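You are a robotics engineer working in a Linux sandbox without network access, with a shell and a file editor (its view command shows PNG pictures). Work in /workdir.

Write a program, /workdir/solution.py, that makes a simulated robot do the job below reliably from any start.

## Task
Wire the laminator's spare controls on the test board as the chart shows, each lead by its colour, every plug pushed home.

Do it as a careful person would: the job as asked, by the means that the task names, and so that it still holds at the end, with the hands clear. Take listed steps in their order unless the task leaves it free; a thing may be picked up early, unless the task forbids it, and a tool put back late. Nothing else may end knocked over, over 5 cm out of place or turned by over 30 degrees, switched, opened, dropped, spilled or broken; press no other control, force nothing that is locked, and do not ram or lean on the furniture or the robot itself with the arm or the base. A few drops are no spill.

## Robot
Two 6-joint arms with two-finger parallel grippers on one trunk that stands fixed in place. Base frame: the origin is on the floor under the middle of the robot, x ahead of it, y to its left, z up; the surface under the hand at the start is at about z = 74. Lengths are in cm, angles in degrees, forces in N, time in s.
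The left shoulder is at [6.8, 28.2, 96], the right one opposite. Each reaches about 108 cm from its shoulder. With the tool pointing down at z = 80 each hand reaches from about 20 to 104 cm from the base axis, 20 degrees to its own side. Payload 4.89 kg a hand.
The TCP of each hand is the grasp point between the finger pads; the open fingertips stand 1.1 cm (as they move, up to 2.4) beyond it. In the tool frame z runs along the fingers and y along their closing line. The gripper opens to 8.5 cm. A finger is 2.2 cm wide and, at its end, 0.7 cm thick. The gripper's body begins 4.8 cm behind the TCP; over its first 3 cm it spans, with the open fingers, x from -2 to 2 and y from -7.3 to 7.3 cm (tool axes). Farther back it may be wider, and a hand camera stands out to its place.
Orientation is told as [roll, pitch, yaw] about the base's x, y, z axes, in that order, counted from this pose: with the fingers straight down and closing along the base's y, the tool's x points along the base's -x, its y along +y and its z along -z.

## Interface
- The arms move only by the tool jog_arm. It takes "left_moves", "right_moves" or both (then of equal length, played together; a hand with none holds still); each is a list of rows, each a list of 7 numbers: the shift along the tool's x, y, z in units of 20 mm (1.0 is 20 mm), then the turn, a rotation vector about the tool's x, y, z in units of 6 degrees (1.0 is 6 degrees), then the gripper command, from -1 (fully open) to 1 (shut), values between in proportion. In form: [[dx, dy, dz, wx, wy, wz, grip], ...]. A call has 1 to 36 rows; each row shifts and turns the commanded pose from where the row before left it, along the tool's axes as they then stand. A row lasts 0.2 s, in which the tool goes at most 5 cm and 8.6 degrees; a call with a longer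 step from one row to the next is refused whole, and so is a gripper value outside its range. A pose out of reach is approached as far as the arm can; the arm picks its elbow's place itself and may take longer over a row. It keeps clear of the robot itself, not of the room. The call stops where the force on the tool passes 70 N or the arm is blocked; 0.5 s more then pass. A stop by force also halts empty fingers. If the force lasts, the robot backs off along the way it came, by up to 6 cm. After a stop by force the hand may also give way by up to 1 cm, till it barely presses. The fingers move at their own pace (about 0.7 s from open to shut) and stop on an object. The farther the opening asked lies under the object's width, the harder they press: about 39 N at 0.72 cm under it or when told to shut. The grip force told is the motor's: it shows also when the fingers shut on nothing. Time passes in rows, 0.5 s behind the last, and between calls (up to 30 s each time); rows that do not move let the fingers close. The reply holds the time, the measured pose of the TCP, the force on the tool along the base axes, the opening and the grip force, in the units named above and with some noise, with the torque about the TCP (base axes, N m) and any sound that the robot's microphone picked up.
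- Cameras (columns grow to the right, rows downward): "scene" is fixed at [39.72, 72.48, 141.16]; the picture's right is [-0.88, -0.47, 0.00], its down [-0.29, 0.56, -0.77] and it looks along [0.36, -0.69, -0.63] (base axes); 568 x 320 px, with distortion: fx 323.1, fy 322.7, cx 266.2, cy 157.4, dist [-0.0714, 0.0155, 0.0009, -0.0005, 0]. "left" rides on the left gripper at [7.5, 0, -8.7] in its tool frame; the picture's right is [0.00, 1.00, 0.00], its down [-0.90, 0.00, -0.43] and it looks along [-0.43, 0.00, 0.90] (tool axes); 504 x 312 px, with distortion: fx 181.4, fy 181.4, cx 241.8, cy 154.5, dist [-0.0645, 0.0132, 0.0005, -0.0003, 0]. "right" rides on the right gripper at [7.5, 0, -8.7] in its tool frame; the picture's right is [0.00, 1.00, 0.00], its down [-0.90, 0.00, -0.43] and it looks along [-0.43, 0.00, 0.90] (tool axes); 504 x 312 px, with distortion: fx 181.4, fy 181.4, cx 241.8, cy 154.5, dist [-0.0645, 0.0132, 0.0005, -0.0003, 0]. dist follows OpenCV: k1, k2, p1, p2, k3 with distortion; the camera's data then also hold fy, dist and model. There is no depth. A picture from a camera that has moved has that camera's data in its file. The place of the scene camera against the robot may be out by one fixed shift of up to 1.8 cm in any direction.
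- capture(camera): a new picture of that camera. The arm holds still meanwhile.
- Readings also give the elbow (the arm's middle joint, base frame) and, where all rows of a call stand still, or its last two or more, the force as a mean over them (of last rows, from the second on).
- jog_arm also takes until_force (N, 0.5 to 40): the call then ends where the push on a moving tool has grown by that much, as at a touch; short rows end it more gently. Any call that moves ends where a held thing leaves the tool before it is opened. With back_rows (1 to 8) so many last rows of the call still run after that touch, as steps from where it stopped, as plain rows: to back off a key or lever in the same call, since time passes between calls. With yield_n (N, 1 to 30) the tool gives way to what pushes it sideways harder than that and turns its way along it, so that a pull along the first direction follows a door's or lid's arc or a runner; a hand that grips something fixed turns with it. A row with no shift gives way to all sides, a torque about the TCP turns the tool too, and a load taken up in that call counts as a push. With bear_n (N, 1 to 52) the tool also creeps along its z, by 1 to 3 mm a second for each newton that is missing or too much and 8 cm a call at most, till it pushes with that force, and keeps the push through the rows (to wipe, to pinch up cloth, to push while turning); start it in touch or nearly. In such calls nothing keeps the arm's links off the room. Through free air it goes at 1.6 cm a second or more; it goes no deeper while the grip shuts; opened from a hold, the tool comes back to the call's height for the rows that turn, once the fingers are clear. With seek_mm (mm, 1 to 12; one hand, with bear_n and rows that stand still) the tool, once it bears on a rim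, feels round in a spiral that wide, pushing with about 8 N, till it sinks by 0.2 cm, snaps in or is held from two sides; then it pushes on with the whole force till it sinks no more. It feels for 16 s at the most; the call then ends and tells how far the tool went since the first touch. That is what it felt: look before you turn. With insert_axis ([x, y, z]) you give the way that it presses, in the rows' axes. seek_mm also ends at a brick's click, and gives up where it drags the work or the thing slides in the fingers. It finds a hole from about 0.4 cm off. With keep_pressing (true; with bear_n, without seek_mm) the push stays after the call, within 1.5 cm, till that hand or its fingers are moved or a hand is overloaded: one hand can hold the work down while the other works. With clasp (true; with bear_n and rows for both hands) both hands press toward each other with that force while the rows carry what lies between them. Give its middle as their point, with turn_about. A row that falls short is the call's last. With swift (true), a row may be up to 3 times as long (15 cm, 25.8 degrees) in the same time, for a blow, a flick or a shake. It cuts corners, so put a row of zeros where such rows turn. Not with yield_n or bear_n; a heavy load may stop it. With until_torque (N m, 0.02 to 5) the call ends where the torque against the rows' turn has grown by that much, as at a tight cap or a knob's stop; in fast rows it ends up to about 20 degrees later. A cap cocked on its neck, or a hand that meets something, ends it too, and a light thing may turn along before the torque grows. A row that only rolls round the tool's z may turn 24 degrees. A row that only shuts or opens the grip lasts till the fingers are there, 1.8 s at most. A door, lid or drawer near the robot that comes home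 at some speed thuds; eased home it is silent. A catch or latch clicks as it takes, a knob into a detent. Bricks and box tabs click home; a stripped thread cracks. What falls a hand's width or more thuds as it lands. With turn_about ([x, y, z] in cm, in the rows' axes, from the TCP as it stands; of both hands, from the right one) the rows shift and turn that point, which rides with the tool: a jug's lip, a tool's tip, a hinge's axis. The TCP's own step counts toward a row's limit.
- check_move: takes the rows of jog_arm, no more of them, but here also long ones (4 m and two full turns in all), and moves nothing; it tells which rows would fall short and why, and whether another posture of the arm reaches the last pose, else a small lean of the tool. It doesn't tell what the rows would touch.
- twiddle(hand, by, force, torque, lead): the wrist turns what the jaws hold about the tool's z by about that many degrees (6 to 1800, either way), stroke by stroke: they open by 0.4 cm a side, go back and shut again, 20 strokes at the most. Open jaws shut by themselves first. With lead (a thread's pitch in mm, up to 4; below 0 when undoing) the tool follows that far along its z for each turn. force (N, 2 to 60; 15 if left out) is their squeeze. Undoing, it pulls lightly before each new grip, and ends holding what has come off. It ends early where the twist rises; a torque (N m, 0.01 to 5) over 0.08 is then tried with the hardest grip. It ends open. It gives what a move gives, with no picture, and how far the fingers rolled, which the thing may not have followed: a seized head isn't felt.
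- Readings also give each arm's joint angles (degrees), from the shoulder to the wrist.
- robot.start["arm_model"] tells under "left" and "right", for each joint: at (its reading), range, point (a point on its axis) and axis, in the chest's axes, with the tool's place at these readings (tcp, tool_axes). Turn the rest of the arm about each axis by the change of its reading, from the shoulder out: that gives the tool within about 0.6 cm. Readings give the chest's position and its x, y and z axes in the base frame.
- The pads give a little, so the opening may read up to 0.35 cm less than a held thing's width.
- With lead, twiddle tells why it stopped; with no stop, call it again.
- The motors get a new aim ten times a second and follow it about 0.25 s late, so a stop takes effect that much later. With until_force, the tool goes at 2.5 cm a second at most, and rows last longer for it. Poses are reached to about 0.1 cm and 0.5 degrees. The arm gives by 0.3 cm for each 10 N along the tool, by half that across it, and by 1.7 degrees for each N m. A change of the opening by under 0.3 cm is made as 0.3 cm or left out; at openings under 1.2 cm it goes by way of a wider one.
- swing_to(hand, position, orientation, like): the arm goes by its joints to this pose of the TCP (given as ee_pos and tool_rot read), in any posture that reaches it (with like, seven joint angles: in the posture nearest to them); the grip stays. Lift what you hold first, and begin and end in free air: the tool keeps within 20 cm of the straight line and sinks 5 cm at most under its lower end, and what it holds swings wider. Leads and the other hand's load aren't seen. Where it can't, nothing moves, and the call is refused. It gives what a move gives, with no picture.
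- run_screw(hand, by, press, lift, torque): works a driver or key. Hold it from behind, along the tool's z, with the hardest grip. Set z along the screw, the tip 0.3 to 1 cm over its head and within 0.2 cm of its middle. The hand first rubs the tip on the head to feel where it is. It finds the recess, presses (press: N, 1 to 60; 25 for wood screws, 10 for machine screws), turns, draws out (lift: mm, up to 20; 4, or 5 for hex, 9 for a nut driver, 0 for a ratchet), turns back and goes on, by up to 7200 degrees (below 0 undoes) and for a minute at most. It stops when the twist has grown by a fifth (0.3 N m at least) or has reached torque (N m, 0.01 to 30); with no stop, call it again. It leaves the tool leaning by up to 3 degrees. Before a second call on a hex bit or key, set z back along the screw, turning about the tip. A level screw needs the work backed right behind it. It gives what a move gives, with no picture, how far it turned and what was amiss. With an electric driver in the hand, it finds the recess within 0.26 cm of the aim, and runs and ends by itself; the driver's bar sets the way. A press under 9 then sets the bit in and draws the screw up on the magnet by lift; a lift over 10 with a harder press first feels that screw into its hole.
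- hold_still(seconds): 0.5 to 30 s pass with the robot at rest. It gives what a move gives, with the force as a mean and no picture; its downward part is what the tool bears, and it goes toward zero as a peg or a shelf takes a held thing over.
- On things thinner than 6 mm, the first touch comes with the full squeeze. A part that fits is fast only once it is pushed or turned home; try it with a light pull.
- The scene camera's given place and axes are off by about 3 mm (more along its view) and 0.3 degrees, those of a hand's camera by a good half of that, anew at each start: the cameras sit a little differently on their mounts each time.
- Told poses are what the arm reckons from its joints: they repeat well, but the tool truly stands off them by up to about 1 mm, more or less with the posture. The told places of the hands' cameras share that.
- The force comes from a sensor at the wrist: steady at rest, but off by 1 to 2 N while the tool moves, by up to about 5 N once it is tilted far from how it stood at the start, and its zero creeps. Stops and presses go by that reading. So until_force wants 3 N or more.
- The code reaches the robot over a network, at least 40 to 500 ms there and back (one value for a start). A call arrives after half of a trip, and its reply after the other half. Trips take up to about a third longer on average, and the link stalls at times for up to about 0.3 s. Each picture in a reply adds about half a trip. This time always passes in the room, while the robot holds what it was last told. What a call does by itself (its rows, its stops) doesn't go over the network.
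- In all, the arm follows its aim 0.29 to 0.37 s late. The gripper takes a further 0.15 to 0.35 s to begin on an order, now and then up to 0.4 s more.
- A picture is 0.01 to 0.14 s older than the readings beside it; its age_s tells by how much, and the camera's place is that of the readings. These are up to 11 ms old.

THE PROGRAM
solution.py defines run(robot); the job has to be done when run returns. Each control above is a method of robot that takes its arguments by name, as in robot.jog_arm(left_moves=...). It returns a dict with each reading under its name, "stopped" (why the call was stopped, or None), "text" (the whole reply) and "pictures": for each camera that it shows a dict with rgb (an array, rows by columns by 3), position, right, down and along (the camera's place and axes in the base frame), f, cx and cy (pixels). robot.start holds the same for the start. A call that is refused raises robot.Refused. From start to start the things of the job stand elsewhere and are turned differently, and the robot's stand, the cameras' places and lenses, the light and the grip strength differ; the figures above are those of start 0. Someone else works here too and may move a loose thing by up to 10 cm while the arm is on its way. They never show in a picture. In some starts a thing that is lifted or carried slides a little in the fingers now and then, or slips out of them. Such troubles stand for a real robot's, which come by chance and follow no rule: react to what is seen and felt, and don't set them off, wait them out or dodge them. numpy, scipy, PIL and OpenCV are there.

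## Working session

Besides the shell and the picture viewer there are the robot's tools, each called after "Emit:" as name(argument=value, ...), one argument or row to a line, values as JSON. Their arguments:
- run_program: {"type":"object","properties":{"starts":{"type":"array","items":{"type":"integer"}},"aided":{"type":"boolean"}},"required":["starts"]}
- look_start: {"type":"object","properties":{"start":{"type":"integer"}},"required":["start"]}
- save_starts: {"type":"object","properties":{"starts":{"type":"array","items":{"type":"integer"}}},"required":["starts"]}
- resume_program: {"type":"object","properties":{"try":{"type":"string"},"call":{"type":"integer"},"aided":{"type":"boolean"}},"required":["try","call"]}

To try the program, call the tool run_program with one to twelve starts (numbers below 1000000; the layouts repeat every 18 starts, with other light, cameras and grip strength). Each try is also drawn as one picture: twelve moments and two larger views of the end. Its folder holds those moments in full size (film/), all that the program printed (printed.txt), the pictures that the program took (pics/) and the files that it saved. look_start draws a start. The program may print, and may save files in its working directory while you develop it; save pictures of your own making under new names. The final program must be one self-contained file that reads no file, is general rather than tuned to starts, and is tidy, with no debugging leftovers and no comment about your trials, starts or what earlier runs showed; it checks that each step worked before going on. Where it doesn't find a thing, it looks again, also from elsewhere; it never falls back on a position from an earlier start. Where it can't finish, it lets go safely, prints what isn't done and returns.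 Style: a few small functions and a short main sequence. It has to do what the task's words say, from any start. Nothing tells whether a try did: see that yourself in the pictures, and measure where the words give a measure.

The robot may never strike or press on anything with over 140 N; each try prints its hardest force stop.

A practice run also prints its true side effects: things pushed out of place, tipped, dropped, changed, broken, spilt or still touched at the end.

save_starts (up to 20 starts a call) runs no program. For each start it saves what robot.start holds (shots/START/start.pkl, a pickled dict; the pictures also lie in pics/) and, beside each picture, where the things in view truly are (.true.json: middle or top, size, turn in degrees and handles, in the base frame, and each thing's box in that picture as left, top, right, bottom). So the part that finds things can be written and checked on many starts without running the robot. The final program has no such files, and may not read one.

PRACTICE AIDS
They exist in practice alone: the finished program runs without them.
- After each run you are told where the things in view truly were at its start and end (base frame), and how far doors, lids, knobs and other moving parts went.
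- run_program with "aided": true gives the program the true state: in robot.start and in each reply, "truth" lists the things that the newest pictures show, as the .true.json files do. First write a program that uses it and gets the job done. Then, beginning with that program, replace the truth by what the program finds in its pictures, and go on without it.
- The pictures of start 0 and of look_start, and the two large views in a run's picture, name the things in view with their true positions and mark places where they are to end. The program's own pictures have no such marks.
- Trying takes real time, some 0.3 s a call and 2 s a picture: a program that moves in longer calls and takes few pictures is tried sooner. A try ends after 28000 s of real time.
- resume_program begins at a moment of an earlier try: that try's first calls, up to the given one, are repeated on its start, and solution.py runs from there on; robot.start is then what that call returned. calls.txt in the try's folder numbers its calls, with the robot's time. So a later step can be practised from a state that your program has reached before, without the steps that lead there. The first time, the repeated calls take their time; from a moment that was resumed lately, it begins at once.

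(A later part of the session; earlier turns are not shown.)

Emit:
run_program(
  starts=[82,100,118,81,105,106,107,108,109,110,111,112],
)

```text
start 82: the program ran to its end; ended at 2624 s after 1217 calls; force stops 0; side effects: none; picture: runs/023_start82/film.png
truly, at the start (base frame, cm): blue lead middle [70.0, 31.5, 74.3]; blue plug middle [80.6, 33.0, 74.7], turned -97.0 degrees; blue plug middle [79.9, 27.5, 74.7], turned -97.0 degrees; purple lead middle [61.4, 38.0, 74.2]; purple plug middle [71.0, 42.8, 74.7], turned -78.0 degrees; purple plug middle [72.1, 37.4, 74.7], turned -78.0 degrees; red lead middle [66.5, 4.8, 74.6]; red plug middle [74.6, 9.9, 74.8], turned 132.0 degrees; red plug middle [76.6, 5.8, 74.7], turned 90.0 degrees; orange lead middle [68.3, 15.5, 74.3]; orange plug middle [77.8, 19.9, 74.7], turned -81.0 degrees; orange plug middle [78.7, 14.3, 74.7], turned -81.0 degrees; white lead middle [59.8, -17.8, 74.1]; white plug middle [68.2, -11.5, 74.7], turned -69.0 degrees; white plug middle [70.3, -16.7, 74.7], turned -69.0 degrees; yellow lead middle [69.9, -3.6, 74.3]
truly, at the end (base frame, cm): blue lead middle [75.7, 38.4, 76.1]; blue plug middle [85.9, 41.7, 78.0], turned -91.0 degrees; blue plug middle [85.8, 35.3, 78.0], turned -90.0 degrees; purple lead middle [75.9, 24.8, 76.2]; purple plug middle [85.8, 30.5, 78.0], turned -90.0 degrees; purple plug middle [85.9, 19.3, 78.0], turned -90.0 degrees; red lead middle [76.2, 19.6, 76.2]; red plug middle [85.6, 13.0, 78.0], turned 90.0 degrees; red plug middle [85.6, 25.7, 78.0], turned 90.0 degrees; orange lead middle [75.9, 2.5, 76.0]; orange plug middle [85.6, 8.2, 78.0], turned -90.0 degrees; orange plug middle [85.6, -3.0, 78.0], turned -90.0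 degrees; white lead middle [77.3, -7.8, 76.4]; white plug middle [85.6, 3.3, 77.9], turned -90.0 degrees; white plug middle [85.6, -19.0, 78.0], turned -91.0 degrees; yellow lead middle [76.4, -15.8, 76.0]
Not done: no black plug in relay load.
fails 9 probes 18 grasps 22 caught 0

start 100: the program ran to its end; ended at 1455 s after 729 calls; force stops 0; side effects: none; picture: runs/023_start100/film.png
truly, at the start (base frame, cm): blue lead middle [69.9, 31.5, 74.3]; blue plug middle [80.6, 33.1, 74.7], turned -97.0 degrees; blue plug middle [79.9, 27.5, 74.7], turned -97.0 degrees; purple lead middle [61.4, 38.0, 74.2]; purple plug middle [70.9, 42.9, 74.7], turned -78.0 degrees; purple plug middle [72.1, 37.4, 74.7], turned -78.0 degrees; red lead middle [66.5, 4.9, 74.6]; red plug middle [74.6, 9.9, 74.8], turned 132.0 degrees; red plug middle [76.6, 5.8, 74.7], turned 90.0 degrees; orange lead middle [68.3, 15.5, 74.3]; orange plug middle [77.8, 19.9, 74.7], turned -81.0 degrees; orange plug middle [78.7, 14.4, 74.7], turned -81.0 degrees; white lead middle [59.8, -17.8, 74.1]; white plug middle [68.2, -11.5, 74.7], turned -69.0 degrees; white plug middle [70.3, -16.7, 74.7], turned -69.0 degrees; yellow lead middle [69.9, -3.6, 74.3]
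truly, at the end (base frame, cm): blue lead middle [75.7, 38.5, 76.1]; blue plug middle [85.8, 41.7, 78.0], turned -90.0 degrees; blue plug middle [85.8, 35.3, 78.0], turned -90.0 degrees; purple lead middle [75.9, 24.9, 76.2]; purple plug middle [85.8, 30.5, 78.0], turned -90.0 degrees; purple plug middle [85.8, 19.4, 78.0], turned -90.0 degrees; red lead middle [76.2, 19.5, 76.3]; red plug middle [85.6, 13.0, 78.0], turned 91.0 degrees; red plug middle [85.6, 25.7, 78.0], turned 90.0 degrees; orange lead middle [75.9, 2.5, 76.1]; orange plug middle [85.6, 8.2, 78.0], turned -90.0 degrees; orange plug middle [85.6, -3.0, 78.0], turned -91.0 degrees; white lead middle [77.3, -7.8, 76.5]; white plug middle [85.6, 3.4, 78.0], turned -90.0 degrees; white plug middle [85.6, -18.9, 78.0], turned -91.0 degrees; yellow lead middle [76.4, -15.8, 76.1]
fails 0 probes 16 grasps 20 caught 0

start 118: the program ran to its end; ended at 1651 s after 688 calls; force stops 0; side effects: none; picture: runs/023_start118/film.png
truly, at the start (base frame, cm): blue lead middle [70.0, 31.5, 74.3]; blue plug middle [80.6, 33.0, 74.7], turned -97.0 degrees; blue plug middle [79.9, 27.5, 74.7], turned -97.0 degrees; purple lead middle [61.4, 38.0, 74.2]; purple plug middle [71.0, 42.8, 74.7], turned -78.0 degrees; purple plug middle [72.1, 37.4, 74.7], turned -78.0 degrees; red lead middle [66.5, 4.8, 74.6]; red plug middle [74.6, 9.9, 74.8], turned 132.0 degrees; red plug middle [76.6, 5.8, 74.7], turned 90.0 degrees; orange lead middle [68.3, 15.5, 74.3]; orange plug middle [77.8, 19.9, 74.7], turned -81.0 degrees; orange plug middle [78.7, 14.3, 74.7], turned -81.0 degrees; white lead middle [59.8, -17.8, 74.1]; white plug middle [68.2, -11.5, 74.7], turned -69.0 degrees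; white plug middle [70.3, -16.7, 74.7], turned -69.0 degrees; yellow lead middle [69.9, -3.6, 74.3]
truly, at the end (base frame, cm): blue lead middle [75.7, 38.4, 76.0]; blue plug middle [85.8, 41.7, 77.9], turned -90.0 degrees; blue plug middle [85.9, 35.3, 78.0], turned -90.0 degrees; purple lead middle [75.9, 24.9, 76.1]; purple plug middle [85.9, 30.5, 78.0], turned -90.0 degrees; purple plug middle [85.8, 19.3, 78.0], turned -90.0 degrees; red lead middle [76.4, 19.4, 77.1]; red plug middle [85.6, 25.7, 78.0], turned -99.0 degrees; red plug middle [85.6, 13.0, 78.0], turned 90.0 degrees; orange lead middle [75.9, 2.5, 76.0]; orange plug middle [85.6, 8.2, 77.9], turned -90.0 degrees; orange plug middle [85.6, -3.0, 78.0], turned -90.0 degrees; white lead middle [77.3, -7.8, 76.4]; white plug middle [85.6, 3.3, 78.0], turned -90.0 degrees; white plug middle [85.6, -19.0, 78.0], turned -91.0 degrees; yellow lead middle [76.4, -15.8, 76.0]
fails 0 probes 16 grasps 20 caught 0

start 81: the program ran to its end; ended at 1990 s after 906 calls; force stops 0; side effects: none; picture: runs/023_start81/film.png
truly, at the start (base frame, cm): blue lead middle [67.7, 33.0, 74.4]; blue plug middle [78.3, 31.3, 74.7], turned -112.0 degrees; blue plug middle [76.4, 26.7, 74.7], turned -111.0 degrees; purple lead middle [67.3, 39.6, 74.4]; purple plug middle [77.0, 44.1, 74.7], turned -81.0 degrees; purple plug middle [77.9, 38.5, 74.7], turned -81.0 degrees; red lead middle [69.1, 10.8, 74.4]; red plug middle [79.5, 8.7, 74.7], turned -117.0 degrees; red plug middle [76.7, 3.8, 74.7], turned -116.0 degrees; orange lead middle [67.8, 10.9, 74.5]; orange plug middle [74.2, 18.8, 74.7], turned -55.0 degrees; orange plug middle [76.8, 15.9, 74.7], turned -51.0 degrees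; white lead middle [69.3, -10.6, 74.3]; white plug middle [79.5, -13.1, 74.7], turned -119.0 degrees; white plug middle [76.8, -18.0, 74.7], turned -120.0 degrees; yellow lead middle [63.7, -0.4, 74.3]
truly, at the end (base frame, cm): blue lead middle [75.7, 38.5, 76.0]; blue plug middle [85.9, 41.7, 78.0], turned -90.0 degrees; blue plug middle [85.9, 35.3, 78.0], turned -90.0 degrees; purple lead middle [76.6, 25.2, 76.7]; purple plug middle [85.8, 30.5, 77.9], turned 89.0 degrees; purple plug middle [85.8, 19.3, 78.0], turned 90.0 degrees; red lead middle [76.0, 19.3, 76.0]; red plug middle [85.6, 25.7, 78.0], turned -90.0 degrees; red plug middle [85.6, 13.0, 78.0], turned -90.0 degrees; orange lead middle [76.3, 2.8, 76.0]; orange plug middle [85.6, 8.1, 77.9], turned -91.0 degrees; orange plug middle [85.6, -3.0, 78.0], turned -90.0 degrees; white lead middle [77.3, -7.9, 76.5]; white plug middle [85.6, 3.3, 78.0], turned -90.0 degrees; white plug middle [85.6, -19.0, 78.0], turned -90.0 degrees; yellow lead middle [76.4, -15.8, 76.0]
fails 1 probes 17 grasps 22 caught 0

start 105: the program ran to its end; ended at 1496 s after 688 calls; force stops 0; side effects: none; picture: runs/023_start105/film.png
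truly, at the start (base frame, cm): blue lead middle [61.4, 20.5, 74.2]; blue plug middle [71.5, 23.6, 74.7], turned -90.0 degrees; blue plug middle [72.0, 18.5, 74.7], turned -87.0 degrees; purple lead middle [59.8, 40.9, 74.2]; purple plug middle [70.4, 42.5, 74.7], turned -97.0 degrees; purple plug middle [69.8, 36.9, 74.7], turned -97.0 degrees; red lead middle [67.7, 3.5, 74.3]; red plug middle [76.4, 9.5, 74.7], turned -71.0 degrees; red plug middle [78.2, 4.2, 74.7], turned -71.0 degrees; orange lead middle [67.5, 19.5, 74.5]; orange plug middle [78.8, 21.4, 74.7], turned -92.0 degrees; orange plug middle [75.9, 14.2, 74.7], turned -100.0 degrees; white lead middle [62.9, -12.7, 74.3]; white plug middle [73.4, -11.2, 74.7], turned -97.0 degrees; white plug middle [72.6, -16.8, 74.7], turned -97.0 degrees; yellow lead middle [72.3, -5.0, 74.3]
truly, at the end (base frame, cm): blue lead middle [75.8, 37.7, 76.1]; blue plug middle [85.9, 41.7, 78.0], turned -91.0 degrees; blue plug middle [85.8, 35.3, 78.0], turned -90.0 degrees; purple lead middle [75.9, 24.9, 76.1]; purple plug middle [85.8, 30.5, 78.0], turned -90.0 degrees; purple plug middle [85.8, 19.3, 78.0], turned -90.0 degrees; red lead middle [76.0, 19.3, 76.0]; red plug middle [85.6, 25.7, 78.0], turned -90.0 degrees; red plug middle [85.6, 13.0, 78.0], turned -90.0 degrees; orange lead middle [75.9, 2.5, 76.0]; orange plug middle [85.6, 8.2, 78.0], turned -90.0 degrees; orange plug middle [85.6, -3.0, 78.0], turned -90.0 degrees; white lead middle [77.3, -7.8, 76.4]; white plug middle [85.6, 3.4, 78.0], turned -90.0 degrees; white plug middle [85.6, -19.0, 78.0], turned -91.0 degrees; yellow lead middle [76.4, -15.8, 76.0]
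fails 0 probes 16 grasps 20 caught 0

start 106: the program ran to its end; ended at 1523 s after 688 calls; force stops 0; side effects: none; picture: runs/023_start106/film.png
truly, at the start (base frame, cm): blue lead middle [68.1, 31.7, 74.3]; blue plug middle [78.7, 30.1, 74.7], turned -113.0 degrees; blue plug middle [76.5, 25.0, 74.7], turned -113.0 degrees; purple lead middle [66.3, 40.9, 74.3]; purple plug middle [76.0, 45.6, 74.7], turned -79.0 degrees; purple plug middle [77.0, 40.1, 74.7], turned -79.0 degrees; red lead middle [67.9, 13.1, 74.6]; red plug middle [77.9, 10.2, 74.8], turned -124.0 degrees; red plug middle [75.1, 5.1, 74.7], turned -122.0 degrees; orange lead middle [68.0, 14.0, 74.3]; orange plug middle [75.6, 20.2, 74.7], turned -74.0 degrees; orange plug middle [79.2, 14.9, 74.7], turned -72.0 degrees; white lead middle [61.2, -9.8, 74.2]; white plug middle [70.4, -4.7, 74.7], turned -76.0 degrees; white plug middle [71.7, -10.1, 74.7], turned -76.0 degrees; yellow lead middle [72.6, -5.1, 74.3]
truly, at the end (base frame, cm): blue lead middle [75.7, 38.5, 76.1]; blue plug middle [85.8, 41.7, 78.0], turned -90.0 degrees; blue plug middle [85.8, 35.3, 78.0], turned -90.0 degrees; purple lead middle [75.9, 24.9, 76.1]; purple plug middle [85.8, 30.5, 78.0], turned -90.0 degrees; purple plug middle [85.8, 19.4, 78.0], turned -90.0 degrees; red lead middle [76.0, 19.4, 76.0]; red plug middle [85.6, 25.7, 78.0], turned -90.0 degrees; red plug middle [85.6, 13.0, 78.0], turned -90.0 degrees; orange lead middle [75.9, 2.5, 76.1]; orange plug middle [85.6, 8.2, 78.0], turned -90.0 degrees; orange plug middle [85.6, -3.0, 78.0], turned -90.0 degrees; white lead middle [77.3, -7.8, 76.4]; white plug middle [85.6, 3.4, 78.0], turned -90.0 degrees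; white plug middle [85.6, -18.9, 78.0], turned -91.0 degrees; yellow lead middle [76.4, -15.8, 76.0]
fails 0 probes 16 grasps 20 caught 0

start 107: the program ran to its end; ended at 1535 s after 715 calls; force stops 0; side effects: none; picture: runs/023_start107/film.png
truly, at the start (base frame, cm): blue lead middle [70.7, 30.6, 74.3]; blue plug middle [81.4, 29.8, 74.7], turned -109.0 degrees; blue plug middle [79.6, 24.5, 74.7], turned -109.0 degrees; purple lead middle [69.7, 40.9, 74.3]; purple plug middle [79.6, 45.0, 74.7], turned -82.0 degrees; purple plug middle [80.3, 39.5, 74.7], turned -82.0 degrees; red lead middle [66.3, 4.3, 74.3]; red plug middle [76.1, 7.9, 74.7], turned -86.0 degrees; red plug middle [76.6, 2.3, 74.7], turned -86.0 degrees; orange lead middle [70.2, 18.5, 74.3]; orange plug middle [80.5, 20.0, 74.7], turned -97.0 degrees; orange plug middle [79.9, 14.5, 74.7], turned -97.0 degrees; white lead middle [64.3, -20.8, 74.3]; white plug middle [72.5, -14.2, 74.7], turned -66.0 degrees; white plug middle [74.8, -19.3, 74.7], turned -66.0 degrees; yellow lead middle [71.9, -9.2, 74.3]
truly, at the end (base frame, cm): blue lead middle [75.7, 38.4, 76.1]; blue plug middle [85.9, 41.7, 78.0], turned -90.0 degrees; blue plug middle [85.9, 35.3, 78.0], turned -90.0 degrees; purple lead middle [75.9, 24.9, 76.1]; purple plug middle [85.8, 30.5, 78.0], turned -90.0 degrees; purple plug middle [85.9, 19.3, 78.0], turned -90.0 degrees; red lead middle [76.0, 19.3, 76.0]; red plug middle [85.6, 25.7, 78.0], turned -90.0 degrees; red plug middle [85.6, 13.0, 78.0], turned -90.0 degrees; orange lead middle [75.9, 2.5, 76.1]; orange plug middle [85.6, 8.2, 78.0], turned -90.0 degrees; orange plug middle [85.6, -3.0, 78.0], turned -90.0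 degrees; white lead middle [77.3, -7.8, 76.4]; white plug middle [85.6, 3.4, 78.0], turned -90.0 degrees; white plug middle [85.6, -19.0, 78.0], turned -90.0 degrees; yellow lead middle [76.4, -15.9, 76.1]
fails 0 probes 16 grasps 21 caught 0

start 108: the program ran to its end; ended at 1427 s after 718 calls; force stops 0; side effects: none; picture: runs/023_start108/film.png
truly, at the start (base frame, cm): blue lead middle [69.6, 33.0, 74.3]; blue plug middle [80.1, 30.6, 74.7], turned -118.0 degrees; blue plug middle [77.5, 25.7, 74.7], turned -118.0 degrees; purple lead middle [64.0, 43.4, 74.3]; purple plug middle [74.6, 43.5, 74.7], turned -104.0 degrees; purple plug middle [73.2, 38.0, 74.7], turned -104.0 degrees; red lead middle [67.4, 5.9, 74.3]; red plug middle [77.6, 8.2, 74.7], turned -93.0 degrees; red plug middle [77.3, 2.6, 74.7], turned -93.0 degrees; orange lead middle [71.5, 13.1, 74.3]; orange plug middle [81.1, 17.3, 74.7], turned -82.0 degrees; orange plug middle [81.9, 11.7, 74.7], turned -82.0 degrees; white lead middle [64.6, -9.2, 74.4]; white plug middle [74.7, -11.4, 74.7], turned -116.0 degrees; white plug middle [72.5, -16.5, 74.7], turned -120.0 degrees; yellow lead middle [65.6, -4.0, 74.4]
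truly, at the end (base frame, cm): blue lead middle [75.7, 38.4, 76.1]; blue plug middle [85.9, 41.7, 78.0], turned -90.0 degrees; blue plug middle [85.9, 35.3, 78.0], turned -90.0 degrees; purple lead middle [75.9, 24.9, 76.1]; purple plug middle [85.9, 30.5, 78.0], turned -90.0 degrees; purple plug middle [85.9, 19.3, 78.0], turned -90.0 degrees; red lead middle [76.0, 19.3, 76.0]; red plug middle [85.6, 25.7, 78.0], turned -90.0 degrees; red plug middle [85.6, 13.0, 78.0], turned -90.0 degrees; orange lead middle [75.9, 2.5, 76.1]; orange plug middle [85.6, 8.2, 78.0], turned -90.0 degrees; orange plug middle [85.6, -3.0, 78.0], turned -90.0 degrees; white lead middle [77.3, -7.8, 76.4]; white plug middle [85.6, 3.4, 78.0], turned -90.0 degrees; white plug middle [85.6, -19.0, 78.0], turned -91.0 degrees; yellow lead middle [76.4, -15.8, 76.0]
fails 0 probes 17 grasps 21 caught 0

start 109: the program ran to its end; ended at 1961 s after 892 calls; force stops 0; side effects: none; picture: runs/023_start109/film.png
truly, at the start (base frame, cm): blue lead middle [70.4, 29.6, 74.3]; blue plug middle [81.0, 33.0, 74.7], turned -97.0 degrees; blue plug middle [80.3, 27.4, 74.7], turned -97.0 degrees; purple lead middle [61.9, 33.4, 74.3]; purple plug middle [70.8, 39.4, 74.7], turned -71.0 degrees; purple plug middle [72.6, 34.1, 74.7], turned -71.0 degrees; red lead middle [68.6, 7.0, 74.3]; red plug middle [78.6, 10.3, 74.7], turned -87.0 degrees; red plug middle [78.9, 4.7, 74.7], turned -87.0 degrees; orange lead middle [71.7, 15.8, 74.3]; orange plug middle [81.4, 19.5, 74.7], turned -84.0 degrees; orange plug middle [82.0, 14.0, 74.7], turned -84.0 degrees; white lead middle [72.5, -9.8, 74.3]; white plug middle [82.5, -13.5, 74.7], turned -124.0 degrees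; white plug middle [79.1, -17.9, 74.7], turned -126.0 degrees; yellow lead middle [70.4, -0.3, 74.6]
truly, at the end (base frame, cm): blue lead middle [76.0, 36.8, 76.1]; blue plug middle [85.9, 41.7, 78.0], turned -90.0 degrees; blue plug middle [85.9, 35.3, 78.0], turned -90.0 degrees; purple lead middle [75.9, 24.9, 76.1]; purple plug middle [85.8, 30.5, 78.0], turned -90.0 degrees; purple plug middle [85.8, 19.3, 78.0], turned -90.0 degrees; red lead middle [76.0, 19.3, 76.0]; red plug middle [85.6, 25.7, 78.0], turned -90.0 degrees; red plug middle [85.6, 13.0, 78.0], turned -90.0 degrees; orange lead middle [75.9, 2.6, 76.1]; orange plug middle [85.6, 8.1, 78.0], turned -90.0 degrees; orange plug middle [85.6, -3.0, 78.0], turned -90.0 degrees; white lead middle [77.2, -7.8, 76.8]; white plug middle [85.6, 3.3, 78.0], turned -88.0 degrees; white plug middle [85.6, -18.9, 78.0], turned -92.0 degrees; yellow lead middle [77.6, -15.4, 77.5]
fails 8 probes 18 grasps 20 caught 0

start 110: the program ran to its end; ended at 1572 s after 708 calls; force stops 0; side effects: none; picture: runs/023_start110/film.png
truly, at the start (base frame, cm): blue lead middle [65.2, 34.8, 74.5]; blue plug middle [75.3, 31.1, 74.7], turned -121.0 degrees; blue plug middle [72.3, 26.7, 74.7], turned -126.0 degrees; purple lead middle [71.9, 39.0, 74.3]; purple plug middle [82.3, 41.7, 74.7], turned -91.0 degrees; purple plug middle [82.2, 36.1, 74.7], turned -92.0 degrees; red lead middle [66.5, 7.7, 74.3]; red plug middle [76.7, 10.1, 74.7], turned -93.0 degrees; red plug middle [76.5, 4.5, 74.7], turned -93.0 degrees; orange lead middle [67.0, 16.8, 74.3]; orange plug middle [76.4, 21.4, 74.7], turned -79.0 degrees; orange plug middle [77.5, 15.9, 74.7], turned -79.0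 degrees; white lead middle [62.9, -9.0, 74.3]; white plug middle [72.6, -4.0, 74.7], turned -77.0 degrees; white plug middle [73.3, -10.9, 74.7], turned -84.0 degrees; yellow lead middle [70.5, -3.6, 74.3]
truly, at the end (base frame, cm): blue lead middle [75.7, 38.4, 76.1]; blue plug middle [85.9, 41.7, 78.0], turned -90.0 degrees; blue plug middle [85.9, 35.3, 78.0], turned -90.0 degrees; purple lead middle [75.9, 24.9, 76.1]; purple plug middle [85.9, 30.5, 78.0], turned -90.0 degrees; purple plug middle [85.9, 19.3, 78.0], turned -90.0 degrees; red lead middle [76.0, 19.3, 76.0]; red plug middle [85.6, 25.7, 78.0], turned -90.0 degrees; red plug middle [85.6, 13.0, 78.0], turned -90.0 degrees; orange lead middle [75.9, 2.5, 76.1]; orange plug middle [85.6, 8.2, 78.0], turned -90.0 degrees; orange plug middle [85.6, -3.0, 78.0], turned -90.0 degrees; white lead middle [77.3, -7.8, 76.4]; white plug middle [85.6, 3.4, 78.0], turned -90.0 degrees; white plug middle [85.6, -19.0, 78.0], turned -91.0 degrees; yellow lead middle [76.4, -15.8, 76.0]
fails 0 probes 16 grasps 20 caught 0

start 111: the program ran to its end; ended at 1583 s after 683 calls; force stops 0; side effects: none; picture: runs/023_start111/film.png
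truly, at the start (base frame, cm): blue lead middle [71.1, 30.9, 74.3]; blue plug middle [81.8, 31.4, 74.7], turned -102.0 degrees; blue plug middle [80.6, 25.9, 74.7], turned -102.0 degrees; purple lead middle [67.3, 41.7, 74.3]; purple plug middle [77.0, 46.2, 74.7], turned -81.0 degrees; purple plug middle [77.9, 40.7, 74.7], turned -81.0 degrees; red lead middle [67.7, 7.6, 74.3]; red plug middle [77.9, 9.9, 74.7], turned -94.0 degrees; red plug middle [77.6, 4.3, 74.7], turned -94.0 degrees; orange lead middle [71.6, 14.9, 74.3]; orange plug middle [80.8, 19.9, 74.7], turned -77.0 degrees; orange plug middle [82.1, 14.5, 74.7], turned -77.0 degrees; white lead middle [72.0, -16.8, 74.3]; white plug middle [82.2, -13.9, 74.7], turned -89.0 degrees; white plug middle [82.2, -19.5, 74.7], turned -89.0 degrees; yellow lead middle [71.5, -7.6, 74.3]
truly, at the end (base frame, cm): blue lead middle [75.7, 38.4, 76.1]; blue plug middle [85.9, 41.7, 78.0], turned -90.0 degrees; blue plug middle [85.9, 35.3, 78.0], turned -90.0 degrees; purple lead middle [75.9, 24.9, 76.1]; purple plug middle [85.9, 30.5, 78.0], turned -90.0 degrees; purple plug middle [85.9, 19.3, 78.0], turned -90.0 degrees; red lead middle [76.0, 19.4, 76.0]; red plug middle [85.6, 25.7, 78.0], turned -90.0 degrees; red plug middle [85.6, 13.0, 78.0], turned -90.0 degrees; orange lead middle [75.9, 2.5, 76.1]; orange plug middle [85.6, 8.2, 78.0], turned -90.0 degrees; orange plug middle [85.6, -3.0, 78.0], turned -90.0 degrees; white lead middle [77.3, -7.8, 76.4]; white plug middle [85.6, 3.3, 78.0], turned -90.0 degrees; white plug middle [85.6, -19.0, 78.0], turned -91.0 degrees; yellow lead middle [76.4, -15.8, 76.0]
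fails 0 probes 16 grasps 19 caught 0

start 112: the program ran to its end; ended at 1479 s after 697 calls; force stops 0; side effects: none; picture: runs/023_start112/film.png
truly, at the start (base frame, cm): blue lead middle [63.8, 30.4, 74.3]; blue plug middle [74.4, 32.5, 74.7], turned -93.0 degrees; blue plug middle [74.1, 27.0, 74.7], turned -93.0 degrees; purple lead middle [67.3, 44.5, 74.3]; purple plug middle [77.7, 46.7, 74.7], turned -93.0 degrees; purple plug middle [77.4, 41.1, 74.7], turned -93.0 degrees; red lead middle [70.4, 2.9, 74.3]; red plug middle [80.0, 7.3, 74.7], turned -81.0 degrees; red plug middle [80.8, 1.7, 74.7], turned -81.0 degrees; orange lead middle [70.2, 15.3, 74.3]; orange plug middle [79.2, 20.6, 74.7], turned -75.0 degrees; orange plug middle [80.7, 15.2, 74.7], turned -75.0 degrees; white lead middle [65.7, -11.8, 74.4]; white plug middle [75.9, -12.5, 74.7], turned -110.0 degrees; white plug middle [74.7, -17.7, 74.7], turned -108.0 degrees; yellow lead middle [68.7, -6.1, 74.4]
truly, at the end (base frame, cm): blue lead middle [75.7, 38.4, 76.1]; blue plug middle [85.9, 41.7, 78.0], turned -90.0 degrees; blue plug middle [85.9, 35.3, 78.0], turned -90.0 degrees; purple lead middle [75.9, 24.9, 76.1]; purple plug middle [85.8, 30.5, 78.0], turned -90.0 degrees; purple plug middle [85.9, 19.3, 78.0], turned -90.0 degrees; red lead middle [76.0, 19.3, 76.0]; red plug middle [85.6, 25.7, 77.9], turned -91.0 degrees; red plug middle [85.6, 13.0, 78.0], turned -90.0 degrees; orange lead middle [75.9, 2.5, 76.0]; orange plug middle [85.6, 8.2, 78.0], turned -91.0 degrees; orange plug middle [85.6, -3.0, 78.0], turned -90.0 degrees; white lead middle [77.3, -7.9, 76.3]; white plug middle [85.6, 3.3, 77.9], turned -90.0 degrees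; white plug middle [85.6, -19.0, 78.0], turned -91.0 degrees; yellow lead middle [76.4, -15.8, 76.0]
fails 0 probes 19 grasps 20 caught 0
```

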